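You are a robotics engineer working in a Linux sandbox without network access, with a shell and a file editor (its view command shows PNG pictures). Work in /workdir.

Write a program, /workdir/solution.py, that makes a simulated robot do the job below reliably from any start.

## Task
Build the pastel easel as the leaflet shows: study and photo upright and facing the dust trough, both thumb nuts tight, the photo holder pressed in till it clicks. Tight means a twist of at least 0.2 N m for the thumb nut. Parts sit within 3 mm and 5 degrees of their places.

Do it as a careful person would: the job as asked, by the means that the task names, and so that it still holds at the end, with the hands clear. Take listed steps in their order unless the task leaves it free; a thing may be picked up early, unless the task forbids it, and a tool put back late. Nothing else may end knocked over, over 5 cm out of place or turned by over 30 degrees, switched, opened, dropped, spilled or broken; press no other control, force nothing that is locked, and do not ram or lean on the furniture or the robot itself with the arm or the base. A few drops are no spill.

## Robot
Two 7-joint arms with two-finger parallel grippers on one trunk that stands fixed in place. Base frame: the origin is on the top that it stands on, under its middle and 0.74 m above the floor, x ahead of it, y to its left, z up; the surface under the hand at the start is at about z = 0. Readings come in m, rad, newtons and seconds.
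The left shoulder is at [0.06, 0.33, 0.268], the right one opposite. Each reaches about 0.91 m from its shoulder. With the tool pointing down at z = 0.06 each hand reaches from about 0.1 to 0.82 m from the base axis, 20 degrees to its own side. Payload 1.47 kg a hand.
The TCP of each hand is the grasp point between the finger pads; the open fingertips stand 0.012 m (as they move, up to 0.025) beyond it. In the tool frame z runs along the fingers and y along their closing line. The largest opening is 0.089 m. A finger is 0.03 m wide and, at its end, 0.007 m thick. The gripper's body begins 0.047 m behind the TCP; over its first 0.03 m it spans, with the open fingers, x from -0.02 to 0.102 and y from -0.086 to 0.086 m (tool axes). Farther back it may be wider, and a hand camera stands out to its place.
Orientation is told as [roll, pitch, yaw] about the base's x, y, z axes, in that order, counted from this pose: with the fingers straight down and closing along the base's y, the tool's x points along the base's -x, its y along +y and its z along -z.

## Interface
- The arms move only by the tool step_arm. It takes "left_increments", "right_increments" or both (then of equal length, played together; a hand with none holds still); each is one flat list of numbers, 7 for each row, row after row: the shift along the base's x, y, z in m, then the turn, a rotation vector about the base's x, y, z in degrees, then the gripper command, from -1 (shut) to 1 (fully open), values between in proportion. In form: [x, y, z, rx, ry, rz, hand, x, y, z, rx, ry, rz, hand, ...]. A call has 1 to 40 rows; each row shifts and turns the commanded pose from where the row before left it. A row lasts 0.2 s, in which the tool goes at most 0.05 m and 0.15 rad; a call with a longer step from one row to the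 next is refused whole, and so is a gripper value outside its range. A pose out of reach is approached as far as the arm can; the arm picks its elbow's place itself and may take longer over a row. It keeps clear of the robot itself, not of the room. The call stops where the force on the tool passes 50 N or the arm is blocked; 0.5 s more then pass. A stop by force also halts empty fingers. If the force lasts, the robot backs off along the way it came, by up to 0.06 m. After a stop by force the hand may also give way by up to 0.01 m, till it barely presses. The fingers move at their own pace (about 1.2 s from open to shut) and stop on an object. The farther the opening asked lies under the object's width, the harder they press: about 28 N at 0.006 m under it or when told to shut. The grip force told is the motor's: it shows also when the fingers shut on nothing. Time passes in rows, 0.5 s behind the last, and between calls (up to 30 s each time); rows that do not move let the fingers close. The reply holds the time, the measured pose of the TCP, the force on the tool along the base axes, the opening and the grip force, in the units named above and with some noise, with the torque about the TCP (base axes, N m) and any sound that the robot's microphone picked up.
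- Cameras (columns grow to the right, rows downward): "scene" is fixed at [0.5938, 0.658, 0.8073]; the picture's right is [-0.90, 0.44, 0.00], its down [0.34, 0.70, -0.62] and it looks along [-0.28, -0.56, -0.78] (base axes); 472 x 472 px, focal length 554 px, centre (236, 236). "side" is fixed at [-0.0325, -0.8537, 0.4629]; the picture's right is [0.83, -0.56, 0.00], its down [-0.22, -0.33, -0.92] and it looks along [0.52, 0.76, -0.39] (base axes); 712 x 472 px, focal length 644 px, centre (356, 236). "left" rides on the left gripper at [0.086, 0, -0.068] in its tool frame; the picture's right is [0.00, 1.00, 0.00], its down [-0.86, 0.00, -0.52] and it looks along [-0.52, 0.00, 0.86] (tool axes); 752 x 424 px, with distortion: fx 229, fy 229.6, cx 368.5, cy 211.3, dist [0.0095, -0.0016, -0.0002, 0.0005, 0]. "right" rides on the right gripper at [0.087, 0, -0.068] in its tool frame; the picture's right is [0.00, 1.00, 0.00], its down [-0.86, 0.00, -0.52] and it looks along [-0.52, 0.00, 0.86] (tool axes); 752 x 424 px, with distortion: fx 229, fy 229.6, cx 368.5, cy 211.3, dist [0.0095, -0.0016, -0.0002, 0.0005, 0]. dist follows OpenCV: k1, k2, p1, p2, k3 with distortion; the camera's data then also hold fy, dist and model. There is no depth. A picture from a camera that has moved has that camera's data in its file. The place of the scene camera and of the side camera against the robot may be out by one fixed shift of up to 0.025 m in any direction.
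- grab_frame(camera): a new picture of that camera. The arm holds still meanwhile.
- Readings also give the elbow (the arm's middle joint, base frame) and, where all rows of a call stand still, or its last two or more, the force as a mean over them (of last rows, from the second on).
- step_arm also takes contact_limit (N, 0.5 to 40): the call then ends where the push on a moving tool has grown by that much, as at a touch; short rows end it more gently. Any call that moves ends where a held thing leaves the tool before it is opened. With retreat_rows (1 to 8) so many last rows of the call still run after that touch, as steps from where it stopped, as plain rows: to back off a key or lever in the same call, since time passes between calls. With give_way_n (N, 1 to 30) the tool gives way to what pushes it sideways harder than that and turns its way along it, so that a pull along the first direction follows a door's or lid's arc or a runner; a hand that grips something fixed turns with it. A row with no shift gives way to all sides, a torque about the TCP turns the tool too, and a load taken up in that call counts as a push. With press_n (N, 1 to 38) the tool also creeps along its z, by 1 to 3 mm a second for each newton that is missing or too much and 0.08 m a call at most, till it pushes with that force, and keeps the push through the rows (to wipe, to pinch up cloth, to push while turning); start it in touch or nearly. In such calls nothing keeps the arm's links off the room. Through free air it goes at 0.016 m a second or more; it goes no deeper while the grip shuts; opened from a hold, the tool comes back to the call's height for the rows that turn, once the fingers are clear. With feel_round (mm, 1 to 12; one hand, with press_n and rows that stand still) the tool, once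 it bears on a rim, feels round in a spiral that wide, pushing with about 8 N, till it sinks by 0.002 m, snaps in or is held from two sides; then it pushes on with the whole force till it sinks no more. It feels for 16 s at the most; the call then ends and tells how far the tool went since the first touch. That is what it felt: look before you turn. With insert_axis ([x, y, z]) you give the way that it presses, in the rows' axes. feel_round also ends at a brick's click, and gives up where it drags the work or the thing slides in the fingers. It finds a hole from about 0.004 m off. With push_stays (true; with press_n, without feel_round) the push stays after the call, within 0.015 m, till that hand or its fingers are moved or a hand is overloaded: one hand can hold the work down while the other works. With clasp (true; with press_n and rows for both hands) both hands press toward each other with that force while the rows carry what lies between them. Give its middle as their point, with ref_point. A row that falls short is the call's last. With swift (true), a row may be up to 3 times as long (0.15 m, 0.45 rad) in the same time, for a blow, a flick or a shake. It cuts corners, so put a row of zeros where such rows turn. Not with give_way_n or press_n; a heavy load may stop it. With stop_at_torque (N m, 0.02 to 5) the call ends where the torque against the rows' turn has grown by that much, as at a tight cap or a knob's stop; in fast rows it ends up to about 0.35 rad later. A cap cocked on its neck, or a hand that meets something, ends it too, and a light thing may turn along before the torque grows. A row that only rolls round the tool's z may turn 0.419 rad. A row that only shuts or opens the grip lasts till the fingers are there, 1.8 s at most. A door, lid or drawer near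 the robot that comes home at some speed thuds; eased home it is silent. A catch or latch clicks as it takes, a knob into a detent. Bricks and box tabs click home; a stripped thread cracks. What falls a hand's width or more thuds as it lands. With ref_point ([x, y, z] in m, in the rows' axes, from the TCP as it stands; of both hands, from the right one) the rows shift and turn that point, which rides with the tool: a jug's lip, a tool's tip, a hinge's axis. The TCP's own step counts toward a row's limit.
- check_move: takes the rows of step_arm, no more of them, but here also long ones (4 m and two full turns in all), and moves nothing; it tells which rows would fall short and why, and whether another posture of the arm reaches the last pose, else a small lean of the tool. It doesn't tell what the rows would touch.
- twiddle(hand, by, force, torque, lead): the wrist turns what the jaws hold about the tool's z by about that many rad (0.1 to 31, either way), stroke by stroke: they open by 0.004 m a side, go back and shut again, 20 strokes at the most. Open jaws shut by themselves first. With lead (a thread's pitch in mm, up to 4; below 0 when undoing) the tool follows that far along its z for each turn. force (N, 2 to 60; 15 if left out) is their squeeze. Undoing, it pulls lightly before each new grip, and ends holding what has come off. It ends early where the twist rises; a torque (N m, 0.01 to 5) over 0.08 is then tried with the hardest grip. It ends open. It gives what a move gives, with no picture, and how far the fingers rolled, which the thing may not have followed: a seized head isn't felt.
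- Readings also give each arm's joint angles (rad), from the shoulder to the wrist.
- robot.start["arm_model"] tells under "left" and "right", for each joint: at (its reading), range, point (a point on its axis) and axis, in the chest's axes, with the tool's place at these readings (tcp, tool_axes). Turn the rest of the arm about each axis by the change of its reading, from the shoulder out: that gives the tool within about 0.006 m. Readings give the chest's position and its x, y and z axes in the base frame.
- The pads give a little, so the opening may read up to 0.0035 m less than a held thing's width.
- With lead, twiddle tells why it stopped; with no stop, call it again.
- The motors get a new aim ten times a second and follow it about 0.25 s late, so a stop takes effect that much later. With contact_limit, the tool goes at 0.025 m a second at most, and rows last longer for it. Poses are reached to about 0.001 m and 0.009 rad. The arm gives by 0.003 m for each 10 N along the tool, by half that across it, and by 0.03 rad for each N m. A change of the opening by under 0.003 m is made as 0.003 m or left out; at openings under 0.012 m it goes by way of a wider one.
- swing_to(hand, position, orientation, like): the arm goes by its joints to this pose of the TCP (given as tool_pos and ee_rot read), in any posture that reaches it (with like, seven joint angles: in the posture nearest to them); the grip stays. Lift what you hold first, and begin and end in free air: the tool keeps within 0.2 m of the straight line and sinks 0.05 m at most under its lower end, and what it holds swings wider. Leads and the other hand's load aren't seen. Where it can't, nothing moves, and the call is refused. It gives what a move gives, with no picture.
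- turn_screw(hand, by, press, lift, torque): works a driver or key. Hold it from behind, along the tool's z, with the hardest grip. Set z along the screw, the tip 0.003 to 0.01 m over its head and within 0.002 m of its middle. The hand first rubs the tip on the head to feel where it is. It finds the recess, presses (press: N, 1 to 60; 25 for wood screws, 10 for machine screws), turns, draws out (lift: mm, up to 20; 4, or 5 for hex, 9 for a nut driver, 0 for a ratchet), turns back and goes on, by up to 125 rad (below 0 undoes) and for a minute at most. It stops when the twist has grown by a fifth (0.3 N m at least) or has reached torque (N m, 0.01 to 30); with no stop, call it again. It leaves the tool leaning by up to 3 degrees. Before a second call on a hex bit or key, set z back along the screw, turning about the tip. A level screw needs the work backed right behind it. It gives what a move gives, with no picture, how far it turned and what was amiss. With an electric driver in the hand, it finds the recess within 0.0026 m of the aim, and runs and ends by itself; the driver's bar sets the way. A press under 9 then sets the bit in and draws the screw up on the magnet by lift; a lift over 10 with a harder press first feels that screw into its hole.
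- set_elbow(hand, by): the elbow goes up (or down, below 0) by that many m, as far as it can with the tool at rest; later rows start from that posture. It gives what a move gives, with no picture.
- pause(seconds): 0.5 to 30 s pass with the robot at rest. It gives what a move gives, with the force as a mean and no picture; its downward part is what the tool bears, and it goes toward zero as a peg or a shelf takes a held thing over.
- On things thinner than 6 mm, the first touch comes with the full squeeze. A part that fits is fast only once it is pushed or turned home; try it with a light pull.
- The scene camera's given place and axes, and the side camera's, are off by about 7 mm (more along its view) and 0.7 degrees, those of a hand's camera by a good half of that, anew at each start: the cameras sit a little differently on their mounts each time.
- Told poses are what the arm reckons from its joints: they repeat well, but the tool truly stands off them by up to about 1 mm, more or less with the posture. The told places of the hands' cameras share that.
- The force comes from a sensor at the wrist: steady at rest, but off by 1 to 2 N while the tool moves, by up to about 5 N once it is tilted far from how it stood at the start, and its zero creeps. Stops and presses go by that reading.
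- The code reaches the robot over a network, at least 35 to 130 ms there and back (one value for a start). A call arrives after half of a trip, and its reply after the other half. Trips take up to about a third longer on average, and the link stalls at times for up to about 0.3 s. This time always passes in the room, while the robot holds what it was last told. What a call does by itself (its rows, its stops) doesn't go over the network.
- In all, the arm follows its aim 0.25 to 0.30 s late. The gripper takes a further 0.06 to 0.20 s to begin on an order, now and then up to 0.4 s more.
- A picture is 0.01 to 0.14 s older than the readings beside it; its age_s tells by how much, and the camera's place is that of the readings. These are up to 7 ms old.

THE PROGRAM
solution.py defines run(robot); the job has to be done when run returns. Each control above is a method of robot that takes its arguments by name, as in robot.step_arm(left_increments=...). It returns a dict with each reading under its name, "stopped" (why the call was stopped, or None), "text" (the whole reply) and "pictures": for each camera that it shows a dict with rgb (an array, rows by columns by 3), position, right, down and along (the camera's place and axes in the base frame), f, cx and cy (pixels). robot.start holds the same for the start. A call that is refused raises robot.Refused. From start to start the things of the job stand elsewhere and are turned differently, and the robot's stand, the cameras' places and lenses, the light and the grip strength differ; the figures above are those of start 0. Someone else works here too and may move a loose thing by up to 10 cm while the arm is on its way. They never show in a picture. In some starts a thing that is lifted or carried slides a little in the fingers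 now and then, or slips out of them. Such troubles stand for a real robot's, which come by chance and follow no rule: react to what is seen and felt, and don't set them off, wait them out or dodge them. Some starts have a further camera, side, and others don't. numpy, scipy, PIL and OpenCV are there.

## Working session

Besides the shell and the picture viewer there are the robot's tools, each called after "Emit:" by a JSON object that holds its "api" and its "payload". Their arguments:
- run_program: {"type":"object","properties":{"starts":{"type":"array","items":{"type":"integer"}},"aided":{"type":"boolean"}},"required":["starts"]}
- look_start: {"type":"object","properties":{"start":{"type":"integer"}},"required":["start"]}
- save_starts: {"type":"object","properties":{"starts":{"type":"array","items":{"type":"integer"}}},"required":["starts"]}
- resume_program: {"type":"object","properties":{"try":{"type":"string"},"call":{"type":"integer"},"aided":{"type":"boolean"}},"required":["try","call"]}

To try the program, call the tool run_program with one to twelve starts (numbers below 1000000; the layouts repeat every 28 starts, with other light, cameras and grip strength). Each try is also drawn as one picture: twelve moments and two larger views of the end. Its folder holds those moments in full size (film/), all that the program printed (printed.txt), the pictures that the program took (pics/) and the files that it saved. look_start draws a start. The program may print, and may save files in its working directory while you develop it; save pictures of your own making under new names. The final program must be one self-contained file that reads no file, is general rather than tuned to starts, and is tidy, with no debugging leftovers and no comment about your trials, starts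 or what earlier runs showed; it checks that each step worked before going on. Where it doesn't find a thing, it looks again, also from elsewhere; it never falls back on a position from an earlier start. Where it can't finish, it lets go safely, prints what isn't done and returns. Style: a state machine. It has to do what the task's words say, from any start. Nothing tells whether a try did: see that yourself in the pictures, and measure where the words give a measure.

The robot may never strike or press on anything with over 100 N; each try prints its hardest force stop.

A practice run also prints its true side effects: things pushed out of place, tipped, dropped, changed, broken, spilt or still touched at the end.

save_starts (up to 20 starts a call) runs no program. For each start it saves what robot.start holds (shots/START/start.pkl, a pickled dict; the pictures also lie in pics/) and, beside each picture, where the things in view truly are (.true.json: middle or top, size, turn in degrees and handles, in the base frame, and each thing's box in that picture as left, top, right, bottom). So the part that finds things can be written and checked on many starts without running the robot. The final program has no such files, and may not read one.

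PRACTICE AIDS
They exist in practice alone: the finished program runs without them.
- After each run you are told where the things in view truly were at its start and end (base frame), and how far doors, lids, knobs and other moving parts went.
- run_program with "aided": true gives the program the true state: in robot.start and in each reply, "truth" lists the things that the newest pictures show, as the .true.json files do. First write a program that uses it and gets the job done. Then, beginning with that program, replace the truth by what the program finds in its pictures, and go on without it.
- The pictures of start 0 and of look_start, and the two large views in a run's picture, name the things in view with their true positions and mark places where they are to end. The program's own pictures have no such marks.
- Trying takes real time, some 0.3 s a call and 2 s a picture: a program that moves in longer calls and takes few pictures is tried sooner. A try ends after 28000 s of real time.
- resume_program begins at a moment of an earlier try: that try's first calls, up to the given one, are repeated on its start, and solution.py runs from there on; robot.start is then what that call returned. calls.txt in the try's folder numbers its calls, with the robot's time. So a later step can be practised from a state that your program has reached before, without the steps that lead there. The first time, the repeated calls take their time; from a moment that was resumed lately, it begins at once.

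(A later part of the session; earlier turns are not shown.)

```bash
cd /workdir && cat src/g_steps.py; sed -n 1,300p src/h_job.py
```

```text
# ---------------------------------------------------------------- the leaflet's steps

State = enum.Enum('State', 'SURVEY PLAN APPROACH SEARCH GRASP SET_DOWN AIM PUT_BACK SQUARE GAUGE INSERT SETTLE '
                           'RELEASE TIGHTEN PRESS CHECK RECOVER FINISH END')


@dataclasses.dataclass
class Grip:
    """A way to hold a part: the tool's pose in the part's frame, the openings to hold and to come and go with,
    how far the hand backs along its fingers to leave, and how the part slants as it is set in."""
    tool: np.ndarray
    width: float
    opening: float
    cost: float = 0.0
    back: float = 0.0
    slant: np.ndarray = dataclasses.field(default_factory=lambda: np.eye(4))

    @property
    def slanting(self):
        return self.slant[2, 2] < 1


def pinch(tip, width, yaws, room=7, cost=0.0, leans=(0,)):
    """Grips from above with the fingertips at tip, or higher by what a lean takes; in mm and degrees."""
    return [Grip(at(*tip, yaw) @ at(0, 0, FINGER_HALF * abs(math.sin(lean * DEG))) @ turn(Y, lean * DEG) @ DOWN
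                 @ shift(z=-fingertip(width * MM)), width * MM, (width + 2 * room) * MM, cost + abs(lean) / 15)
            for yaw in yaws for lean in leans]


def table_grips(shape, where):
    """Grips across a part as it lies, just to set it down elsewhere; the more they lean, the more the
    fingertips' lower corner comes under its middle."""
    grips, size = [], (shape.hi - shape.lo) / MM
    middle, floor = apply(where, shape.middle) / MM, apply(where, shape.coarse)[:, 2].min() / MM
    for (axis, width), side, lean, off in itertools.product(zip(where[:3, :3].T, size), (-90, 90), (0, -20, 20, -40, 40), (0, -8, 8)):
        if abs(axis[2]) < 0.5 and width < 70:
            yaw = math.atan2(axis[1], axis[0]) + side * DEG
            x = off + FINGER_HALF * np.sign(lean) * (1 - abs(lean) / 45 - math.cos(lean * DEG))
            tip = middle[0] + x * math.cos(yaw), middle[1] + x * math.sin(yaw), floor + 2.5
            grips += pinch(tip, width, [yaw / DEG], 5, abs(off) / 16, [lean])
    return [dataclasses.replace(grip, tool=inv(where) @ grip.tool) for grip in grips]


def righting_grips(width, thickness, height, sides, yaws=(180,), cost=0.0):
    """Grips that lean half-way, to take a part that lies on its side and to set it in upright."""
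    grips = []
    for side, lean, yaw in itertools.product(sides, (45, 60), yaws):
        out = max(0, FINGER_HALF * math.cos(lean * DEG) + 2 - thickness / 2)
        tip = at(0, 0, 0, side) @ at(0, out, height + (lean - 45) / 4, 90) @ turn(Y, lean * DEG)
        tool = tip @ at(0, 0, 0, yaw) @ DOWN @ shift(z=-fingertip(width * MM))
        grips.append(Grip(tool, width * MM, (width + 14) * MM, cost + (lean - 45) / 30, back=0.02))
    return grips


def trough_grips():
    """Grips on the trough's front wall; it is set down slanting, so that the hand leans away from the frame."""
    grips = []
    for side, x, lean in itertools.product((0, 180), (0, -25, 25), (11, 15)):
        for grip in pinch((x, -14.5, 9), 3, (0, 180), room=5, cost=abs(x) / 50 + (lean - 11) / 8):
            slant = at(0, -14, 0) @ turn(X, lean * DEG) @ at(0, 16, 0)
            grips.append(dataclasses.replace(grip, tool=at(0, 0, 0, side) @ grip.tool, back=0.19,
                                             slant=at(0, 0, 0, side) @ slant @ at(0, 0, 0, side)))
    return grips


def bridge(where, kind, point):
    """The upright frame midway between a point (mm) of two like parts, facing as the base does."""
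    a, b = (apply(where[f'{kind} {k}'], np.array(point) * MM) for k in (1, 2))
    along = (b - a) * np.sign((b - a) @ where['base'][:3, 0])
    return shift(*(a + b) / 2) @ turn(Z, math.atan2(along[1], along[0]))


def either_way(seat):
    return [seat, seat @ at(0, 0, 0, 180)]


def post_seats(where):
    return [where['base'] @ at(s * POST_X, FRAME_Y, POST_FOOT, 90 + 90 * s) for s in (-1, 1)]


def ledge_seats(where):
    return either_way(bridge(where, 'post', (9.5, 0, 169)) @ at(0, 0, BASE_TOP - POST_TOP))


def study_seats(where):
    return [bridge(where, 'post', (9.5, 0, 169)) @ at(0, 0, BASE_TOP + 28 - POST_TOP)]


def rail_seats(where):
    return either_way(bridge(where, 'post', (0, 0, 196)) @ at(0, 0, POST_TOP - STUD_TOP))


def nut_seats(where):
    return [level(where[post] @ at(0, 0, 196)) @ at(0, 0, RAIL_TOP + NUT_TRAVEL - STUD_TOP, yaw)
            for post in ('post 1', 'post 2') for yaw in range(0, 360, 45)]


def holder_seats(where):
    return either_way(level(where['rail']) @ at(0, 0, 3))


def photo_seats(where):
    slot = level(where['holder'] @ at(0, 0, 18))
    return [max(either_way(slot), key=lambda seat: seat[:3, 0] @ where['base'][:3, 0])]


def trough_seats(where):
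    return either_way(where['base'] @ at(0, TROUGH_Y, 25))


def fork_seats(where):
    return [seat for s in (-1, 1) for seat in either_way(where['base'] @ at(s * FORK_X, FORK_Y, 14))]


def stick_seats(where):
    return either_way(bridge(where, 'fork', (0, 0, 67)))


@dataclasses.dataclass
class Step:
    """One part to put in: its seats, its grips, how deep it goes in (mm), what follows once it is let go,
    what to do if it slides in the fingers, and how many newtons it takes to enter if it is a push fit."""
    part: str
    seats: object
    grips: list
    depth: float
    then: State = State.CHECK
    if_slid: State = State.GAUGE
    push_fit: float = 0


POSTS, NUTS, FORKS = ('post 1', 'post 2'), ('nut 1', 'nut 2'), ('fork 1', 'fork 2')
LEANS = (0, -15, 15)
POST_GRIPS = (pinch((0, 0, 131), 28, (0, 180), leans=LEANS) + pinch((0, 0, 131), 26, (90, 270), 5, 1, LEANS)
              + righting_grips(26, 28, 105, (0, 180), cost=3) + righting_grips(28, 26, 105, (90, 270), cost=3))
FORK_GRIPS = (pinch((0, 0, 34), 16, (90, 270), 6, leans=LEANS) + pinch((0, 0, 34), 26, (0, 180), 6, leans=LEANS)
              + righting_grips(16, 26, 48, (0, 180), cost=3) + righting_grips(26, 16, 48, (90, 270), cost=3))
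STEPS = [
    *(Step(post, post_seats, POST_GRIPS, 20) for post in POSTS),
    Step('ledge', ledge_seats, pinch((24.5, 0, 7), 22, (0,), 6) + pinch((-24.5, 0, 7), 22, (180,), 6), 149, if_slid=State.PUT_BACK),
    Step('study', study_seats, pinch((-28, 0, 76), 5, (0,)) + pinch((28, 0, 76), 5, (180,)), 121, if_slid=State.SQUARE),
    Step('rail', rail_seats, pinch((-22, 0, 2.5), 28, (0,), 6) + pinch((22, 0, 2.5), 28, (180,), 6), 27, if_slid=State.PUT_BACK),
    *(Step(nut, nut_seats, pinch((0, 0, 3.5), 26, range(0, 360, 45), 5, leans=LEANS), 6, State.TIGHTEN) for nut in NUTS),
    Step('holder', holder_seats, righting_grips(32, 16, 22, (0, 180), (0, 180)) + pinch((0, 0, 14), 32, (90, 270), cost=1),
         11, State.PRESS, push_fit=14),
    Step('photo', photo_seats, pinch((0, 0, 28), 2, (0, 180)), 15, if_slid=State.SQUARE),
    Step('trough', trough_seats, trough_grips(), 5, if_slid=State.PUT_BACK),
    *(Step(fork, fork_seats, FORK_GRIPS, 16) for fork in FORKS),
    Step('stick', stick_seats, pinch((0, 0, -8), 12, (0, 180)) + pinch((0, 0, -3.5), 12, (0, 180), cost=2), 11),
]


# ---------------------------------------------------------------- the job

AWKWARD = 5.5
MOST_SETBACKS = 8
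GIVE = 0.3 * MM
NUT_TORQUE, NUT_LEAD = 0.3, 1.0
FEELS = [[(0.0, 0.0)] + [(-r * math.cos(a * DEG), r * math.sin(a * DEG)) for a in angles]
         for r, angles in ((1.3, (0, 180, 60, -60, 120, -120)), (2.4, (30, -30, 90, -90, 150, -150)), (2.8, (0, 60, -60, 180, 120, -120)))]
SURVEY = ((0.33, 0.0, 90), (0.33, 0.17, 90), (0.33, 0.36, 90), (0.52, 0.47, 180), (0.52, 0.28, 180), (0.52, 0.09, 180),
          (0.33, 0.1, 240), (0.33, 0.28, 250), (0.33, 0.47, 250))


def raised(where, height):
    return shift(z=height) @ where


def straight(a, b, step=0.025):
    count = 1 + int(apart(a, b)[0] / step)
    return [between(a, b, k / count) for k in range(count + 1)]


def way_in(step, grip, seat):
    """The tool's poses from free air down into a seat."""
    place = seat @ grip.slant @ grip.tool
    hover = raised(place, step.depth * MM + HOVER)
    return straight(hover @ shift(z=-grip.back), hover)[:-1] + straight(hover, place)


@dataclasses.dataclass
class Plan:
    arm: Arm
    grip: Grip
    seat: int
    cost: float = math.inf

    @property
    def key(self):
        return self.arm.side, id(self.grip), self.seat


class Job:
    """The state machine: each state is a method that returns the next state, or raises a setback."""

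    def __init__(self, robot):
        self.rig = Rig(robot)
        self.scene = Scene(self.rig)
        self.where, self.built = self.scene.where, self.scene.riders['base']
        self.steps, self.surveyed = list(STEPS), False
        self.active = None
        self.begin_step()

    def begin_step(self):
        self.choice = self.origin = None
        self.banned, self.missed, self.setbacks = set(), [], []
        self.regrips = self.asides = 0

    def run(self, state=State.SURVEY):
        while state is not State.END:
            self.enter(state)
            try:
                state = getattr(self, state.name.lower())()
            except (Setback, self.rig.robot.Refused) as setback:
                self.note('SETBACK', state.name, setback)
                self.setbacks.append(setback)
                if isinstance(setback, NoWay) and self.choice:
                    self.banned.add(self.choice.key)
                hopeful = len(self.setbacks) <= MOST_SETBACKS
                state = State.END if state is State.FINISH else State.RECOVER if hopeful else State.FINISH
        self.report()

    def report(self):
        if self.steps:
            print('Not done:', ', '.join(dict.fromkeys(step.part for step in self.steps)) + '.', 'Last setback:', self.setbacks[-1])
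        else:
            print('The easel is built.')

    @property
    def step(self):
        return self.steps[0]

    @property
    def arm(self):
        return self.choice.arm

    @property
    def seat(self):
        return self.step.seats(self.where)[self.choice.seat]

    # ---- getting about

    def travel(self, arm, *goals):
        """Takes a hand over everything to the handiest of some poses, if need be by way of an easy posture.
        The other arm is parked first."""
        if self.active not in (None, arm):
            self.park(self.active)
        self.active = arm
        if not self.reach(arm, goals):
            self.note('UNWIND')
            self.reach(arm, [hand_pose((0.36, 0.33 * arm.sign, 0.34), arm.sign * yaw * DEG) for yaw in (180, 120, 240)])
            arm.raise_elbow()
            if not self.reach(arm, goals):
                raise NoWay('there is no way to the pose')

    def reach(self, arm, goals):
        skyline = self.scene.skyline()
        searches = [routes(arm, arm.aim, arm.joints, goal, skyline, arm.load) for goal in goals]
        for batch in itertools.zip_longest(*searches):
            for way, _ in sorted(filter(None, batch), key=lambda r: len(r[0]) + 5 * arm.chain.cramp(r[1])):
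                if arm.can_follow(way):
                    arm.go(*way, still=2)
                    return True
        return False

    def send_either(self, goals):
        """Takes the hand at work to one of some poses or, if it can't get there, the other hand."""
        arm = self.active or self.rig.left
        try:
            self.travel(arm, *goals)
        except NoWay:
            self.travel(self.rig.other(arm), *goals)
        return self.active

    def park(self, arm):
        self.travel(arm, *(hand_pose((0.3, 0.74 * arm.sign, 0.36), arm.sign * yaw * DEG) for yaw in (200, 290)))
        arm.raise_elbow()
        self.active = None

    def aloft(self, tool):
        """A pose of the hand at work, raised as far as it takes to stand over everything."""
        load = self.active.load if self.active else None
        return raised(tool, max(0, clear_heights([tool], self.scene.skyline(), load)[0] - tool[2, 3]))

    def lower(self, line, height, pace, limit):
        """Lowers the tool to a height over a pose, or till it touches; returns the height reached."""
        stopped = self.active.move(raised(line, height), pace=pace, contact_limit=limit, still=0)
        self.miss('touch' if stopped else 'free')
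        return self.active.pose[2, 3] - line[2, 3]

    # ---- planning

    def plan(self):
        """Chooses how to take the next part; one that lies badly is first set down where there is room."""
        self.choice = None
        if self.step.part not in self.where:
            return State.SEARCH
        if self.active:
            self.active.raise_elbow()
        choice = self.best_plan(self.step, self.where[self.step.part])
        if choice.cost > AWKWARD and self.step.depth and self.asides < 3 and (self.step.push_fit or choice.cost == math.inf):
            aside = self.step_aside()
            detour = self.best_plan(aside, self.where[aside.part])
            if detour.cost + 3 < choice.cost:
                self.steps.insert(0, aside)
                choice = detour
        if choice.cost == math.inf:
            self.banned.clear()
            raise Setback(f'there is no way to hold the {self.step.part}')
        self.note('plan', self.step.part, round(choice.cost, 2), choice.arm.side, [g is choice.grip for g in self.step.grips].index(True), choice.seat)
        self.choice = choice
        return State.APPROACH

    def free_seats(self, step):
        """The part's seats that no part of its kind sits in, with their numbers."""
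        twins = [where for name, where in self.where.items() if name != step.part and SHAPES[name] is SHAPES[step.part]]
        return [(k, seat) for k, seat in enumerate(step.seats(self.where)) if all(apart(seat, twin)[0] > 0.02 for twin in twins)]

    def best_plan(self, step, where, good=0.0):
        """The hand, the grip and the seat with the most room round them, for a part that lies at where."""
        scene, name, seats = self.scene, step.part, self.free_seats(step)
        options, known = [], {}
        for grip in step.grips:
            hand, pick = hand_shape(round(grip.opening / MM)), where @ grip.tool
            cost = grip.cost + scene.crowding(hand, straight(raised(pick, 0.2), pick), [name]) if pick[2, 2] < -0.4 else math.inf
            cost += 5 * sum(apart(pick, missed)[0] < 0.012 and apart(pick, missed)[1] < 20 * DEG for missed in self.missed)
            for k, seat in seats if cost < math.inf else ():
                way = way_in(step, grip, seat)
                key = (np.round(way[-1], 3) + 0.0).tobytes()
                if key not in known:
                    known[key] = scene.crowding(hand, way, [name])
                options += [(cost + known[key] + 20 * max(0, 0.02 - arm.sign * pick[1, 3]), Plan(arm, grip, k), way)
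                            for arm in self.rig.arms]
        best, skyline, fetches = Plan(None, None, 0), scene.skyline(), {}
        for cost, option, way in sorted(options, key=lambda option: option[0]):
            if cost < best.cost - 0.3 and best.cost > good and option.key not in self.banned:
                arm, pick = option.arm, where @ option.grip.tool
                if option.key[:2] not in fetches:
                    fetches[option.key[:2]] = next(routes(arm, arm.aim, arm.joints, pick, skyline), None)
                option.cost = cost + self.strain(arm, fetches[option.key[:2]], way, skyline, Load(name, inv(option.grip.tool)))
                best = min(best, option, key=lambda plan: plan.cost)
        return best

    def strain(self, arm, fetch, way, skyline, load):
        """A cost for the postures of an arm that fetches a part and takes it along a way in."""
        carry = fetch and next(routes(arm, fetch[0][-1], fetch[1], way[0], skyline, load), None)
        enter = carry and arm.chain.follow(carry[1], way)
        if not enter:
            return math.inf
        return (len(fetch[0]) + len(carry[0])) / 200 + sum(
            arm.chain.cramp(joints) + self.scene.forearm_crowding(arm.chain.forearm(joints))
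            for joints in (fetch[1], carry[1], enter[-1]))

    def step_aside(self):
        """A step that sets the next part down on a free patch of the table, lying so that it is easy to take."""
        where, shape = self.where[self.step.part], SHAPES[self.step.part]
        middle = apply(where, shape.middle)
        lying = shift(-middle[0], -middle[1], -apply(where, shape.coarse)[:, 2].min()) @ where
        spots = []
        for x, y in itertools.islice(self.scene.free_patches(shape.radius, middle), 3):
            turned = (shift(x, y) @ turn(Z, yaw * DEG) @ lying for yaw in (0, 180, 90, 270, 45, 225, 135, 315))
            spots += itertools.islice((spot for spot in turned if self.best_plan(self.step, spot, 3).cost < 3), 2)
        return Step(self.step.part, lambda _: spots, table_grips(shape, where), 0)

    def feasible(self, pick):
        """Asks the robot whether it can take the part and bring it to its seat."""
        arm, grip = self.arm, self.choice.grip
        way, down = way_in(self.step, grip, self.seat), arm.chain.follow(arm.joints, [pick])
        carries = routes(arm, pick, down[0], way[0], self.scene.skyline(), Load(self.step.part, inv(grip.tool))) if down else ()
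        return any(arm.can_follow([pick] + carry + way) for carry, _ in carries)

    # ---- looking

    def survey(self):
        """Finds the kit's things, and whatever else stands on the table."""
        views = self.sweep()
        if not self.locate('base', views):
            raise Lost('the base is not to be seen')
        self.scene.map_clutter(views)
        for arm in reversed(self.rig.arms):
            self.calibrate(arm)
        if not self.locate('stand', views):
            raise Lost('the stand is not to be seen')
        for name in (*BATTENS, 'rest', 'holder'):
            self.locate(name, views)
        self.scene.map_clutter(views)
        self.surveyed = True
        self.begin_step()
        return State.PLAN

    def sweep(self):
        """Pictures of the whole table, from both hands; after each setback they look another way."""
        views, aside = [], (0, 20, -20)[len(self.setbacks) % 3]
        for arm in self.rig.arms:
            arm.grip = 1.0
            arm.go(raised(arm.aim, max(0, 0.33 - arm.aim[2, 3])), still=0)
        self.active = self.active or self.rig.right
        for arm in self.rig.arms:
            for x, y, yaw in SURVEY:
                with contextlib.suppress(NoWay):
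                    self.travel(arm, self.aloft(hand_pose((x, arm.sign * y, 0.33), arm.sign * (yaw + aside) * DEG)))
                    views.append(arm.look())
        self.show('survey', [], views)
        return views

    def look_round(self, arm, point, height):
        """Pictures of a place from three sides."""
        views, bearing = [], arm.chain.polar(shift(*point))[0]
        for angle in (60, 180, 300):
            for x, aside in itertools.product((point[0], max(point[0], 0.3)), (0, -30, 30)):
                with contextlib.suppress(NoWay):
                    self.travel(arm, self.aloft(hand_pose((x, point[1], height), bearing + arm.sign * (angle + aside) * DEG)))
                    views.append(arm.look())
                    break
        return views

    def calibrate(self, arm):
        """Finds how the hand's camera sits, from three looks at the base."""
        views = self.look_round(arm, self.where['base'][:3, 3], 0.235)
        body = loose(BASE, self.where['base'], (8, 8, 0.02, 0.01, 0.01, 2))
        fit([body], views, self.scene.bodies(['base']), (14, 14, 12, 10, 8, 6, 5, 4, 3, 2, 2, 2), calibrate=True)
        self.show('cal', [body], views)
        if len(views) < 2 or not body.seen:
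            arm.mount.offset = np.zeros(6)
            raise Setback(f'the {arm.side} camera does not show the base')
        self.where['base'] = body.pose

    def locate(self, name, views, guesses=(), **window):
        """Looks for a thing in pictures, and believes in it if they show it clearly."""
        bodies = self.scene.find(name, views, guesses, **window)
        self.found(name, bodies, views)
        if bodies[name].seen:
            self.where.update((other, body.pose) for other, body in bodies.items())
        return bodies[name].seen

    def search(self):
        """Looks for the part, or with the part in hand for the base: first where it was last, then all over the table."""
        holding = self.active and self.active.load
        name = 'base' if holding else self.step.part
        guesses = [where for where in (self.where.get(name), None if holding else self.origin) if where is not None]
        if guesses and self.active:
            point = apply(guesses[0], SHAPES[name].middle)
            self.active.grip = -1.0 if holding else 1.0
            views = self.look_round(self.active, point, 0.29)
            if views and self.relocate(name, views, guesses, corners=point[:2] + [[-0.2], [0.2]], pitch=2 * MM):
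                return State.AIM if holding else State.PLAN
        if not holding:
            views = self.sweep()
            if self.relocate(name, views, guesses):
                self.scene.map_clutter(views)
```

```bash
cd /workdir && sed -n 301,660p src/h_job.py
```

```text
                return State.PLAN
        raise Lost(f'the {name} is not to be seen')

    def relocate(self, name, views, guesses, **window):
        """Finds a thing anew, after the base and the stand if the pictures show that those have moved."""
        for carrier, riders in self.scene.riders.items():
            bodies = self.scene.assembly(carrier, self.where[carrier], (3, 3, 0.02, 0.01, 0.01, 2), 0.1)
            best_fit([bodies], views, self.scene.bodies(bodies))
            if bodies[carrier].evidence.sum() < -10 and self.locate(carrier, views, **window) and name in riders:
                return True
        if name != 'base':
            self.scene.take(name)
            guesses = guesses + [seat for _, seat in self.free_seats(self.step)]
        return self.locate(name, views, guesses, **window)

    def refine(self, bodies, views, others=(), reaches=(5, 4, 3, 3, 2, 2)):
        """Fits named bodies to pictures, and believes the result."""
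        fit(list(bodies.values()), views, self.scene.bodies(bodies) + list(others), reaches)
        self.show(' '.join(bodies), list(bodies.values()), views)
        self.where.update((name, body.pose) for name, body in bodies.items())
        return bodies

    def easel(self, play):
        return self.scene.assembly('base', self.where['base'], (2, 2, 1, 0.15, 0.15, 1), play)

    def ways_slid(self, views):
        """The ways in which the part may have slid down and turned between the fingers: as amounts,
        as its poses in the hand, and how well the pictures suit each."""
        load, down = self.arm.load, -views[-1].tool[2, :3]
        shape, tip = SHAPES[load.name], fingertip(load.width)
        pads = shift(z=tip / 2) @ turn(Y, math.atan2(down[0], down[2]))
        deep = min(45, (tip - apply(load.taken, shape.coarse)[:, 2].min()) / MM)
        amounts, moves = slides(pads, np.arange(-2.4, 2.5, 0.8), np.arange(-1.6, deep, 0.8), np.arange(-20, 20.1, 0.5))
        scores = np.mean([scan(Body(shape, load.taken, held=True), view, moves @ load.taken) for view in views], 0)
        return amounts, moves @ load.taken, scores - 0.004 * amounts[:, 0] ** 2 - 0.002 * np.abs(amounts[:, 2])

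    def has_slid(self, views):
        """Whether the pictures show clearly that the part has slid; it takes more each time."""
        amounts, _, scores = self.ways_slid(views)
        gain = scores.max() - scores[(np.abs(amounts[:, 1:]) < (1.7, 1.1)).all(1)].max()
        self.note('   slide', amounts[scores.argmax()], f'gain {gain:.2f} of {scores.max():.2f}', 'SLID' * int(gain > 0.07 * (1 + self.regrips)))
        return gain > 0.07 * (1 + self.regrips)

    def held(self, view):
        """The part in the hand, fitted to a picture."""
        load = self.arm.load
        play = Freedom((0.5, 0.3, 0.4, 0.2, 0.25, 0.2), shift(z=fingertip(load.width) / 2))
        part = Body(SHAPES[load.name], load.taken, play, held=True)
        fit([part], [view], reaches=(3, 3, 2, 2))
        self.show(load.name, [part], [view])
        return part

    # ---- taking a part

    def approach(self):
        """Looks at the part from two sides, the second time from right over the grip."""
        arm, name = self.arm, self.step.part
        shape, pick = SHAPES[name], self.where[name] @ self.choice.grip.tool
        out = (apply(self.where[name], shape.middle) - arm.chain.shoulder)[:2]
        x, y = arm.chain.shoulder[:2] + unit(out) * max(norm(out), 0.22)
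        yaw = arm.chain.polar(pick)[3]
        arm.grip = 1.0
        views = []
        with contextlib.suppress(NoWay):
            self.travel(arm, *(self.aloft(hand_pose((x, y, pick[2, 3] + 0.09), yaw + s * 90 * DEG)) for s in (-1, 1)))
            views.append(arm.look())
        self.travel(arm, self.aloft(raised(pick, 0.05)))
        views.append(arm.look())
        in_stand = name in self.scene.riders['stand']
        body = loose(shape, self.where[name], (3, 3, 0.5, 1.5, 1.5, 3)) if in_stand else resting(shape, self.where[name])
        self.refine({name: body}, views, reaches=(7, 5, 4, 3, 2, 2))
        if body.gone or not body.seen:
            raise Lost(f'the {name} is not where it was')
        return State.GRASP

    def grasp(self):
        arm, grip, name = self.arm, self.choice.grip, self.step.part
        pick = self.where[name] @ grip.tool
        if not self.feasible(pick):
            self.note('BANNED')
            self.banned.add(self.choice.key)
            return State.PLAN
        arm.set_gap(grip.opening)
        arm.go(raised(pick, arm.aim[2, 3] - pick[2, 3]), still=0)
        self.missed.append(pick)
        arm.go(pick, pace=0.005, contact_limit=6)
        self.origin = self.where[name]
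        self.clamp()
        self.missed.pop()
        arm.go(raised(arm.aim, 0.03), pace=0.005, contact_limit=12)
        return State.AIM if self.step.depth else State.SET_DOWN

    def clamp(self):
        """Shuts the fingers on the part, which turns it square to them."""
        arm, grip, name = self.arm, self.choice.grip, self.step.part
        arm.set_gap(0)
        self.note('shut', arm.gap, arm.force, arm.read('grip_force'))
        if not max(grip.width - 3.5 * MM, 0.4 * grip.width) < arm.gap < grip.width + 2 * MM:
            raise Setback(f'the {name} is not between the fingers')
        seen, ideal = inv(arm.pose) @ self.scene.take(name), inv(grip.tool)
        middle = apply(inv(seen), Z * fingertip(grip.width) / 2)
        slip = apply(seen, middle) - apply(ideal, middle)
        taken = shift(slip[0], 0, slip[2]) @ ideal
        arm.load = Load(name, taken, arm.gap, taken)

    def let_go(self, where):
        self.arm.set_gap(self.choice.grip.opening)
        self.arm.load = None
        self.where[self.step.part] = where

    def lay_down(self, place, early=math.inf):
        """Lowers the part to a place and leaves it there, unless it meets something so much too early."""
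        arm = self.arm
        line = place @ inv(arm.load.where)
        self.travel(arm, raised(line, HOVER))
        if self.lower(line, -4 * MM, 3 * MM, 5) > early:
            raise Setback(f'there is no room for the {self.step.part}')
        self.let_go(place)
        arm.go(raised(arm.aim, 0.06), pace=0.02, still=0)

    def set_down(self):
        """Puts the part on a free patch of the table."""
        self.lay_down(self.seat, 0.015)
        self.steps.pop(0)
        self.banned.clear()
        self.asides += 1
        return State.PLAN

    def put_back(self):
        """Lays a batten that has slid back where it lay, to take it anew."""
        self.regrips += 1
        self.lay_down(self.origin)
        return State.APPROACH

    def square(self):
        """Stands a card that has slid on the front of the base, and grips it anew as it stands there."""
        arm, grip, name = self.arm, self.choice.grip, self.step.part
        self.regrips += 1
        spot = pose(self.seat[:3, :3], (self.where['base'] @ at(0, FORK_Y, BASE_TOP))[:3, 3])
        self.travel(arm, raised(spot @ grip.tool, HOVER))
        self.lower(spot @ grip.tool, -2 * MM, 3 * MM, 5)
        for _ in range(2):
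            self.let_go(spot)
            arm.go(spot @ grip.tool, pace=0.005, contact_limit=6)
            self.clamp()
            amounts, moves = slides(np.eye(4), np.arange(-25, 25, 0.3), 0, 0)
            taken, view = arm.load.taken, arm.look()
            best = (scan(Body(SHAPES[name], taken, held=True), view, moves @ taken) - 0.003 * np.abs(amounts[:, 0])).argmax()
            arm.load.where = arm.load.taken = moves[best] @ taken
            self.note('   squared', amounts[best])
            self.show(name, [Body(SHAPES[name], arm.load.taken, Freedom((1,) * 6), held=True)], [view])
            spot = arm.pose @ arm.load.taken
            if abs(amounts[best, 0]) < 2:
                break
        arm.go(raised(arm.aim, 0.03), pace=0.005, contact_limit=12)
        return State.AIM

    def gauge(self):
        """Touches a part that has slid down beside its seat, to feel how far it has, and sees how it has turned."""
        arm, load = self.arm, self.arm.load
        self.regrips += 1
        line = raised(self.seat, self.step.depth * MM) @ inv(load.taken) @ shift(y=7 * MM)
        self.travel(arm, raised(line, HOVER))
        felt = self.lower(line, -4 * MM, 1.5 * MM, 2) + 2 * GIVE
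        arm.go(raised(line, felt + 0.008), pace=0.005, still=2)
        amounts, poses, scores = self.ways_slid([arm.look()])
        points, rows = SHAPES[load.name].coarse, (line @ poses)[:, 2]
        sunk = apply(line @ load.taken, points)[:, 2].min() - (rows[:, :3] @ points.T).min(1) - rows[:, 3]
        best = (scores - 0.05 * ((sunk - felt) / MM) ** 2).argmax()
        load.where = load.taken = poses[best]
        self.note('   gauged', round(felt / MM, 1), amounts[best])
        return State.AIM

    # ---- putting it in

    def aim(self):
        """Brings the part over its seat, and measures the one against the other."""
        arm, step, grip = self.arm, self.step, self.choice.grip
        self.travel(arm, way_in(step, grip, self.seat)[0])
        views = []
        for height, options in ((HOVER, dict(pace=0.02)), (0.008, dict(pace=0.005, contact_limit=3))):
            arm.go(raised(self.seat @ grip.slant, step.depth * MM + height) @ inv(arm.load.where), still=2, **options)
            views.append(arm.look())
            if self.has_slid(views):
                return step.if_slid
            part = self.held(views[-1])
            arm.load.where = part.pose
            if self.refine(self.easel(0.25), views[-1:], [part])['base'].gone:
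                raise Lost('the base is not where it was')
        return State.INSERT

    def feel_in(self):
        """Feels for the way into the seat; returns the tool's pose for the part seated along it, and the height over that."""
        arm, step, seat = self.arm, self.step, self.seat
        depth, limit = step.depth * MM, step.push_fit or 2
        entered = depth - (3 * MM if step.push_fit else min(4.5 * MM, 0.6 * depth))
        aimed = seat @ self.choice.grip.slant @ inv(arm.load.where)
        for dx, dy in FEELS[len(self.setbacks) % len(FEELS)]:
            line = shift(*level(aimed)[:3, :2] @ (dx * MM, dy * MM)) @ aimed
            arm.go(raised(line, depth + 3 * MM), pace=0.01, still=2)
            free = arm.force
            self.miss(f'aim {dx:.1f} {dy:.1f}')
            height = self.lower(line, entered - 2 * MM - limit * GIVE, MM, limit)
            if height > entered:
                arm.go(raised(line, depth + 3 * MM), pace=0.005, still=0)
            if step.if_slid is not State.GAUGE and self.has_slid([arm.look()]):
                break
            if height < entered:
                return line, height, free
        raise Setback(f'the {step.part} does not go in')

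    def insert(self):
        """Lowers the part to its seat, yielding to what pushes it sideways."""
        arm = self.arm
        self.rig.clicked = False
        line, height, free = self.feel_in()
        if self.step.push_fit:
            arm.move(raised(line, height), still=0)
            return State.RELEASE
        jams = 0
        while jams < 5:
            goal = max(height - 0.04, 8 * MM) if height > 10 * MM else -4 * MM
            height = self.lower(line, goal, *((4 * MM, 5) if goal > 0 else (MM, 3)))
            if height < (6.5 if jams > 1 else 2.5) * MM:
                return State.SETTLE if self.choice.grip.slanting else State.RELEASE
            if height > goal + 1.5 * MM:
                jams += 1
                push = unit((arm.force - free) * [1, 1, 0]) * 0.8 * MM
                height += 3 * MM
            else:
                arm.move(still=2)
                push = np.clip((arm.force - free) * [1, 1, 0] / 6.7, -1, 1) * MM
            self.note('    push', push / MM)
            line = shift(*push) @ line
            arm.go(raised(line, height), still=0)
        raise Setback(f'the {self.step.part} jams')

    def settle(self):
        """Draws the slanting trough against the front of its recess, so that it falls in flat."""
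        arm = self.arm
        arm.go(raised(arm.aim, 1.5 * MM))
        arm.move(shift(*self.where['base'][:3, 1] * -5 * MM) @ arm.aim, pace=MM, contact_limit=2, still=0)
        self.miss('settled')
        return State.RELEASE

    def release(self):
        """Leaves the part in its seat."""
        self.let_go(self.seat)
        self.built.append(self.step.part)
        self.arm.go(raised(self.arm.aim, 0.01), way_in(self.step, self.choice.grip, self.seat)[0], pace=0.02, still=0)
        return self.step.then

    def tighten(self):
        """Runs the nut down its stud till the twist reaches the torque."""
        arm, name, grip = self.arm, self.step.part, self.choice.grip
        middle = apply(self.where[name], NUT.middle) + Z * (fingertip(grip.width) - 3.5 * MM)
        start = hand_pose(middle, arm.chain.polar(self.seat @ grip.tool)[3])
        arm.set_gap(grip.opening)
        self.travel(arm, raised(start, 0.03))
        arm.go(start, pace=0.005, contact_limit=6)
        left, run = self.where[name][2, 3] - self.seat[2, 3] + NUT_TRAVEL * MM, 0.0
        for _ in range(4):
            reply = self.rig.call('twiddle', hand=arm.side, by=31, force=15, torque=NUT_TORQUE, lead=NUT_LEAD)
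            self.note('twiddle', [t for t in reply['text'].split('\n') if not t.startswith(('left_', 'right_', 'chest'))], arm.pose[:3, 3] - start[:3, 3])
            run += abs(reply['fingers rolled']) / (2 * math.pi) * NUT_LEAD * MM
            tight = 'torque asked for' in (reply['stopped'] or '')
            if tight or run > left + 3 * MM:
                break
        self.where[name] = raised(self.where[name], -min(run, left))
        arm.aim, arm.grip = arm.pose, 2 * arm.gap / FULL_GAP - 1
        arm.go(raised(arm.aim, 0.04), pace=0.02, still=0)
        self.note('TIGHT', tight, round(run / MM, 1))
        if not tight or run < left - 3 * MM:
            raise Setback(f'{name} is not tight on the rail')
        return State.CHECK

    def press(self):
        """Pushes the holder home with the shut fingertips, till it clicks."""
        top = self.where[self.step.part] @ shift(z=HOLDER.hi[2])
        arm = self.send_either([raised(top @ at(0, 0, 0, yaw) @ DOWN, fingertip(0) + 0.025) for yaw in (0, 180, 90, 270)])
        line = raised(arm.aim, -0.025)
        arm.set_gap(0)
        arm.go(raised(line, 0.008), pace=0.005, contact_limit=5, still=0)
        for limit in (15, 26, 38):
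            self.lower(line, -8 * MM - 2 * limit * GIVE, 0.7 * MM, limit)
            arm.go(raised(line, 0.005), pace=0.005, still=0)
            if self.rig.clicked:
                break
        arm.go(raised(line, 0.025), pace=0.02, still=0)
        self.note('CLICKED', self.rig.clicked)
        if not self.rig.clicked:
            raise Setback('the holder does not click')
        return State.CHECK

    def check(self):
        """Looks at the easel from above its front and, if the part does not seem in place, from three sides."""
        name, frame = self.step.part, self.where['base'] @ at(0, 15, 320)
        place = raised(self.seat, -NUT_TRAVEL * MM * (name in NUTS))
        for arm in self.rig.arms:
            arm.grip = 1.0
        arm = self.send_either([self.aloft(frame @ at(0, 0, 0, yaw) @ DOWN) for yaw in (90, 50, 130)])
        for again in (False, True):
            views = self.look_round(arm, place[:3, 3], 0.3) if again else [arm.look()]
            body = self.refine(self.easel(1.0), views)[name]
            self.checked(name, body, place)
            if body.seen and norm(apply(body.pose, body.shape.middle) - apply(place, body.shape.middle)) < 3 * MM:
                self.steps.pop(0)
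                self.begin_step()
                return State.PLAN if self.steps else State.FINISH
        self.built.remove(name)
        raise Lost(f'the {name} is not in its place')

    # ---- setbacks, and the end

    def recover(self):
        """Gets clear of things, and takes the step up again: with the part if it is still held, else by looking for it."""
        arm = self.active
        if arm and arm.holds():
            arm.go(raised(arm.aim, max(0, way_in(self.step, self.choice.grip, self.seat)[0][2, 3] - arm.aim[2, 3])),
                   pace=0.005, contact_limit=15)
            if self.step.depth:
                return State.SEARCH if isinstance(self.setbacks[-1], Lost) else self.step.if_slid
            self.choice.seat = (self.choice.seat + 1) % len(self.step.seats(self.where))
            return State.SET_DOWN
        if arm and arm.load:
            self.where[arm.load.name] = arm.pose @ arm.load.where
            arm.load = None
        if arm:
            arm.set_gap(max(arm.gap, self.choice.grip.opening if self.choice else FULL_GAP))
            arm.go(raised(arm.aim, 0.03), pace=0.005, still=0)
        if not self.surveyed:
            return State.SURVEY
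        if not self.step.depth:
            self.steps.pop(0)
        return self.step.then if self.step.part in self.built else State.SEARCH

    def finish(self):
        """Puts a part that is still held back where it was taken from, and takes the hand away."""
        arm = self.active
        if arm and arm.holds():
            with contextlib.suppress(Setback):
                self.travel(arm, raised(self.origin @ inv(arm.load.where), HOVER))
            self.lower(arm.aim, -arm.aim[2, 3], 3 * MM, 4)
            arm.set_gap(arm.gap + 0.012)
            arm.go(raised(arm.aim, 0.06), pace=0.02)
        if arm:
            arm.load = None
            self.park(arm)
        return State.END


def run(robot):
    Job(robot).run()
```

```bash
cd /workdir && cat dev.py sv.py t_find.py plantest.py st.py build.py ed.py dv.py; ls runs | tail -30
```

```text
"""dev helpers: truth -> poses, logging"""
import sys,os,time,pickle,traceback
sys.path.insert(0,'/workdir')
from easel import *
import easel
from dv import draw,fmt,fo,sheet
TN={'easel base':'base','grooved post':'post','hand rest fork':'fork','mounted sunset study':'study','ledge rail':'ledge','top rail':'rail','small photo card':'photo','dust trough':'trough','red hand rest stick':'stick','thumb nut':'nut','photo holder':'holder','grey batten rest':'rest','grey parts stand':'stand'}
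def truth_where(truth,stand=True):
    out={}
    for t in truth:
        n=TN.get(t['name'])
        if n is None: continue
        if n in('post','fork','nut'): n+=' 2' if n+' 1' in out else ' 1'
        sh=SHAPES[n];c=np.array(t['centre'])
        T=shift(*c)@turn(Z,t['yaw']*DEG)
        if n=='holder' and t['tilt']>60: T=T@turn(X,90*DEG)
        if n in('stand','rest'): T[2,3]=0;out[n]=T
        else: out[n]=T@shift(*-sh.middle)
    if 'stand' in out and stand:
        for n,T in IN_STAND.items(): out[n]=out['stand']@T
    return out
def truth_all(start):
    import json,glob
    seen={}
    for f in glob.glob(f'/workdir/shots/{start%28}/pics/*.true.json'):
        for t in json.load(open(f))['things']: seen[(t['name'],tuple(t['centre']))]=t
    return list(seen.values())
def fill(where):
    if 'stand' not in where:
        where['stand']=level(where['study'])@inv(IN_STAND['study']); where['stand'][2,3]=0
        for n,T in IN_STAND.items(): where[n]=where['stand']@T
    return where
def truth_clutter(truth):
    c=np.zeros(CELLS)
    for t in truth:
        if t['name'] in TN or 'size' not in t: continue
        sx,sy,sz=t['size'];g=np.stack(np.meshgrid(np.arange(-sx/2,sx/2+.004,.004),np.arange(-sy/2,sy/2+.004,.004),[0]),-1).reshape(-1,3)
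        P=apply(shift(*t['centre'])@turn(Z,t['yaw']*DEG),g);h=np.full(len(P),t['foot_top_z'][1])
        if 'leaflet' in t['name']:
            s=np.sign(turn(Z,t['yaw']*DEG)[:2,1]@np.array(t['centre'][:2])); h=h*np.clip((s*g[:,1]+sy/2)/0.09,0,1)
        np.maximum.at(c,cells(P),h)
    return c

np.set_printoptions(precision=3,suppress=True,linewidth=160)
class DevJob(Job):
    n=0;truth=None;calls=0;aided=False
    def __init__(self,robot):
        Job.__init__(self,robot)
        self.truth=robot.start.get('truth');self.seen={}
        for name in ('step_arm','grab_frame','check_move','twiddle','pause','swing_to','set_elbow'):
            if hasattr(robot,name): setattr(robot,name,self.spy(name,getattr(robot,name)))
    def spy(self,name,f):
        def g(**k):
            self.calls+=1
            r=f(**k)
            if name=='grab_frame':
                self.truth=r.get('truth')
                for t in self.truth or []: self.seen[(t['name'],tuple(t['centre']))]=t
            if name=='check_move' and 'fall short' in r['text']: self.note('   check_move:',r['text'][:330].replace('\n',' '))
            heard=[t for t in r['text'].split('\n') if 'heard' in t]
            if heard: self.note('   HEARD',heard)
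            if r.get('stopped') and 'as much as was asked' not in r['stopped']: self.note('   STOPPED',r['stopped'])
            return r
        return g
    def note(self,*a):
        with open('log.txt','a') as f: print(f"[{self.rig.reading['time_s']:.0f}]",*a,file=f)
    def err(self,name,b,view):
        c=[t for t in self.truth or [] if TN.get(t['name'])==name.split()[0]]
        if not c: return ''
        w=b.world(view);m=apply(w,b.shape.middle);t=min(c,key=lambda t:norm(m-t['centre']))
        R=level(view.tool@DOWN@turn(Z,math.pi))[:3,:3] if view.tool is not None else np.eye(3)
        return f"err {np.round((m-t['centre'])@R/MM,1)} yaw {wrap(2*(heading(w)-t['yaw']*DEG))/2/DEG:.1f} tilt {math.acos(min(1,w[2,2]))/DEG:.1f}/{t['tilt']}"
    def show(self,tag,bodies,views):
        self.n+=1
        import re
        names=re.findall(r'[a-z]+(?: \d)?',tag) if tag!='cal' else ['base']
        self.note(f'  fit {self.n}',*[f'\n      {"*" if b.held else " "}{nm:7s} sup {b.support:.2f} n {b.tally[:,1].sum():3.0f} {np.round(b.tally[:,0]/np.maximum(b.tally[:,1],1),2) if 1<len(views)<4 else ""} off {np.round(fo(b.freedoms[0].offset),1)} {self.err(nm,b,views[-1])}' for nm,b in zip(names,bodies)])
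        os.makedirs('fits',exist_ok=True)
        pickle.dump((names,[(b.prior,b.pose,b.held) for b in bodies],dict(self.where),[(v.rgb.astype(np.uint8),v.told,v.focal,v.centre,v.dist,v.mount.offset,v.tool,v.gap) for v in views],self.truth),open(f'fits/{self.n:03d}.pkl','wb'))
    def miss(self,text):
        arm=self.active
        if not arm.load: return self.note('  ',text,arm.pose[:3,3],arm.force)
        rel=inv(self.seat@self.choice.grip.slant)@arm.pose@arm.load.where
        self.note('  ',text,np.round(rel[:3,3]/MM,1),np.round(rotvec(rel)/DEG,1),arm.force,arm.read('ft_torque'),arm.gap)
    def found(self,name,bodies,views):
        b=bodies[name];self.n+=1
        old,self.truth=self.truth,(list(self.seen.values()) if not self.surveyed else self.truth)
        self.note('  found',name,f'fit {self.n} sup {b.support:.2f} seen {b.seen}',fmt(b.pose),self.err(name,b,views[-1]));self.truth=old
        if self.surveyed:
            self.n-=1;self.show(' '.join(bodies),list(bodies.values()),views)
    def checked(self,name,body,place):
        rel=inv(place)@body.pose
        self.note('CHECK',name,round(body.support,2),np.round(rel[:3,3]/MM,1),np.round(rotvec(rel)/DEG,1))
    def report(self):
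        Job.report(self);self.note('REPORT',[s.part for s in self.steps])
    def enter(self,state):
        self.note('==',state.name,self.steps[0].part if self.steps else '','call',self.calls)
        os.makedirs('states',exist_ok=True)
        c=self.choice;sc=self.scene
        d=dict(state=state.name,steps=[s.part for s in self.steps],choice=c and (c.arm.side,c.grip,c.seat),riders=sc.riders,where=self.where,active=self.active and self.active.side,clutter=sc.clutter,bare=sc.bare,
               arms={a.side:(a.chain,a.mount,a.grip,a.load,a.aim) for a in self.rig.arms},eyes={a.side:a.eye for a in self.rig.arms},joints={a.side:a.joints for a in self.rig.arms},setbacks=[str(s) for s in self.setbacks],origin=self.origin,regrips=self.regrips,calls=self.calls,n=self.n,time=self.rig.reading['time_s'])
        pickle.dump(d,open(f'states/{self.calls:04d}_{state.name}.pkl','wb'))
    def restore(self,f):
        d=pickle.load(open(f,'rb'));sc=self.scene;self.surveyed=True
        self.where.update(d['where']);self.active=d['active'] and getattr(self.rig,d['active']);sc.clutter=d['clutter']
        if 'riders' in d:
            for k in sc.riders: sc.riders[k][:]=d['riders'][k]
            sc.bare=d['bare'];self.origin=d['origin'];self.regrips=d['regrips'];self.setbacks=[Setback(s) for s in d['setbacks']]
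        self.steps=[s for s in STEPS if s.part in d['steps']];self.calls=d['calls'];self.n=d['n']
        if d['choice']: self.choice=Plan(getattr(self.rig,d['choice'][0]),*d['choice'][1:])
        for a in self.rig.arms: a.chain,a.mount,a.grip,a.load,a.aim=d['arms'][a.side]
        for a in self.rig.arms: a.eye=d.get('eyes',{}).get(a.side,a.eye)
        self.saved=d
        return State[d['state']]
def main(robot,resume=None):
    job=DevJob(robot)
    try: job.run(job.restore(resume) if resume else State.SURVEY)
    except Exception:
        job.note('CRASH',traceback.format_exc());raise
"""survey data"""
from dev import *
from dv import loadfit,load,gam,up
def surv(s,run=None,cal=True):
    import glob
    d=sorted(glob.glob(f'runs/{run or "0[12][09]"}_start{s}'))[-1] if run else [d for r in RUNS for d in glob.glob(f'runs/{r}_start{s}')][-1]
    views=loadfit(d+'/fits/001.pkl')[3]
    cut=next(k for k in range(1,len(views)) if views[k].tool[1,3]<0.01)
    m=[Freedom((5,5,5,.6,.6,.6)) for _ in range(2)]
    for k,v in enumerate(views): v.mount=m[k>=cut]
    if cal:
        for n in (2,3):
            if os.path.exists(d+f'/fits/00{n}.pkl'):
                c=loadfit(d+f'/fits/00{n}.pkl')[3][0]
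                m[3-n].offset=c.mount.offset
    truth={t['name']+str(t['centre']):t for t in truth_all(s)}
    if os.path.exists(d+'/seen.pkl'): truth.update({t['name']+str(t['centre']):t for t in load(d+'/seen.pkl')})
    return views,list(truth.values())
RUNS=['019']
from sv import *
from st import Fake
def e(w,W,n):
    if n not in W: return '?'
    m=apply(w,SHAPES[n].middle)-apply(W[n],SHAPES[n].middle);a=wrap(heading(w)-heading(W[n]))
    if n not in('base','stand','holder'): a=wrap(2*a)/2
    return f"{norm(m[:2])/MM:.0f},{m[2]/MM:.0f},{a/DEG:.0f}°t{math.acos(min(1,w[2,2]))/DEG:.0f}"
for s in map(int,sys.argv[1:]):
    V,T=surv(s);W=fill(truth_where(T));t=time.time()
    sc=Scene(Rig(Fake(s)));o=[]
    for n in('base','stand',*BATTENS,'rest','holder'):
        g=sc.find(n,V);sc.where.update({k:b.pose for k,b in g.items()})
        o.append(f'{n} {g[n].support:.2f} {e(g[n].pose,W,n)}')
    print(s,' | '.join(o),f'{time.time()-t:.0f}s')
import sys,time
from dev import *
class Fake:
    class Refused(Exception): pass
    def __init__(s,n): s.start=pickle.load(open(f'/workdir/shots/{n}/start.pkl','rb'))
class J(Job):
    def note(s,*a): s.out.append(f'{a[1]}:{a[2]}{a[3][0]}{a[4]}')
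def parked(job,arm):
    r=next(routes(arm,arm.aim,arm.joints,hand_pose((0.3,0.74*arm.sign,0.36),arm.sign*200*DEG),job.scene.skyline()))
    arm.aim=r[0][-1];job.rig.reading[arm.side+'_joint angles']=r[1]
for n in map(int,sys.argv[1:]):
    job=J(Fake(n));job.out=[];t=truth_all(n);t0=time.time()
    job.where.update(fill(truth_where(t)));job.scene.clutter=truth_clutter(t)
    for a in job.rig.arms: parked(job,a)
    while job.steps:
        try: job.plan();seat=job.seat
        except Setback as e:
            job.out.append('!!'+job.step.part); job.choice=Plan(None,None,0 if '2' not in job.step.part else -1);seat=job.seat
        if job.step.depth==0: job.out.append(str(seat[:2,3].round(2)))
        job.where[job.step.part]=seat;job.steps.pop(0)
    print(n,' '.join(job.out),f'{time.time()-t0:.0f}s',flush=True)
"""load a saved state offline"""
from dev import *
class Fake:
    class Refused(Exception): pass
    def __init__(s,n): s.start=pickle.load(open(f'/workdir/shots/{n%28}/start.pkl','rb'))
def load_state(f):
    n=int(f.split('start')[-1].split('/')[0])
    job=DevJob(Fake(n));job.note=lambda *a:print(*a);job.restore(f)
    return job
import glob
open('/workdir/easel.py','w').write(''.join(open(f).read() for f in sorted(glob.glob('/workdir/src/?_*.py'))))
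def sub(f,a,b):
    f='/workdir/'+f;s=open(f).read(); assert s.count(a)==1,(f,a,s.count(a)); open(f,'w').write(s.replace(a,b))
def between(f,a,b,new):
    """replace from marker a up to (not including) marker b (None = end)"""
    f='/workdir/'+f;s=open(f).read(); assert s.count(a)==1,(f,a,s.count(a))
    i=s.index(a);j=len(s) if b is None else s.index(b,i+1)
    open(f,'w').write(s[:i]+new+s[j:])
from easel import *
from vis import load,gam,up,sheet,rect
from devlib import rpy2R
NOM=shift(0.0867,0,-0.068)@turn(Y,-31.13*DEG)@turn(Z,90*DEG)
H3=True
def mkview(f,mounts,hand=None):
    d=load(f);pic=d['pic'];rd=d['read']
    if 'left_tool_pos' not in rd:
        v=View(pic,mounts[hand]);v.tool=v.told@inv(NOM);v.fingers=finger_shape(89);return v
    hand=hand or d['hand'] or min(('left','right'),key=lambda h:norm(np.array(rd[h+'_tool_pos'])-pic['position']))
    return View(pic,mounts[hand],pose(rpy2R(rd[hand+'_ee_rot']),rd[hand+'_tool_pos']),rd[hand+'_finger_gap'])
def draw(view,bodies,others=(),s=2,crop=None,g=0.7):
    im=gam(up(view.rgb[:,:,::-1].astype(np.uint8),s),g)
    alluv=[]
    for b in bodies:
        p,n,dk=visible_edges(b,view,list(bodies)+list(others))
        if len(p)<3: continue
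        uv=view.project(apply(b.world(view),p));alluv.append(uv)
        m,c=find_edges(view,uv,n,dk,2)
        for (u,v),mm,cc in zip(uv,m,c):
            col=(0,255,0) if abs(mm)<0.6 and cc>0.4 else (0,255,255) if cc>0.4 and abs(mm)<1.2 else (0,0,255)
            cv2.circle(im,(int(round(((u+.5)*s-.5)*16)),int(round(((v+.5)*s-.5)*16))),16,col,-1,cv2.LINE_AA,4)
    if crop and alluv:
        a=np.concatenate(alluv);lo=np.maximum((a.min(0)-crop)*s,0).astype(int);hi=((a.max(0)+crop)*s).astype(int)
        im=im[lo[1]:hi[1],lo[0]:hi[0]]
    return im[::-1,::-1]
def fmt(T): return f"{np.round(T[:3,3]*1000,1)} {np.round(Rotation.from_matrix(T[:3,:3]).as_euler('xyz',degrees=True),2)}"
def fo(o): return np.round(o/([MM]*3+[DEG]*3),2)
def tune(make,params,body,views,others=(),rounds=3):
    """least squares on shape params"""
    params=dict(params)
    for it in range(rounds):
        body.shape=make(**params); 
        if body.spread is not None: fit([body],views,others,reaches=(3,2,2))
        A=[];b=[];W=[]
        for v in views:
            where=body.world(v);eye=apply(inv(where),v.camera[:3,3])
            p,n,dk=visible_edges(body,v,others)
            if len(p)<3: continue
            o0=body.shape.outline(eye)[:,0]
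            idx=np.array([np.abs(o0-x).sum(1).argmin() for x in p])
            uv=v.project(apply(where,p));m,c=find_edges(v,uv,n,dk,3 if it==0 else 2)
            cols=[]
            for k in params:
                for e in (1e-3,-1e-3):
                    o1=make(**{**params,k:params[k]+e}).outline(eye)[:,0] if (k,e,id(v)) else None
                    if len(o1)==len(o0): break
                cols.append(((v.project(apply(where,o1[idx]))-uv)*n).sum(1)/e if len(o1)==len(o0) else np.zeros(len(p)))
            A.append(np.array(cols).T);b.append(m);W.append(c/(1+(m/0.8)**2))
        A=np.concatenate(A);b=np.concatenate(b);W=np.concatenate(W)
        H=A.T@(A*W[:,None])+np.eye(len(params))*0.1
        d=np.linalg.solve(H,A.T@(W*b))
        for k,x in zip(params,d): params[k]+=x
    body.shape=make(**params)
    return {k:round(float(x),2) for k,x in params.items()}
def loadfit(f):
    tag,bs,where,vs=load(f)[:4]; views=[]
    for rgb,told,focal,centre,dist,off,tool,gap in vs:
        m=Freedom((5,5,5,.6,.6,.6));m.offset=off
        if H3 and int(f.split('runs/')[1][:3])<21: told=tool@NOM
        v=View(dict(rgb=rgb,f=focal[0],fy=focal[1],cx=centre[0],cy=centre[1],dist=dist),tool,gap,inv(tool)@told,m)
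        views.append(v)
    return tag,bs,where,views
def zoom(view,point,half,s=6,g=0.6):
    u,v=view.project(np.array(point)).round().astype(int)
    im=cv2.copyMakeBorder(view.rgb[:,:,::-1].astype(np.uint8),300,300,300,300,cv2.BORDER_CONSTANT)
    return gam(up(im[v+300-half:v+300+half,u+300-half:u+300+half],s),g)[::-1,::-1]
018_start26
018_start3
018_start5
018_start6
018_start8
018_start9
019_start0
019_start1
019_start10
019_start11
019_start2
019_start3
019_start4
019_start5
019_start6
019_start7
019_start8
019_start9
020_start12
020_start13
020_start14
020_start15
020_start16
020_start17
020_start18
020_start19
020_start20
020_start21
020_start22
020_start24
```

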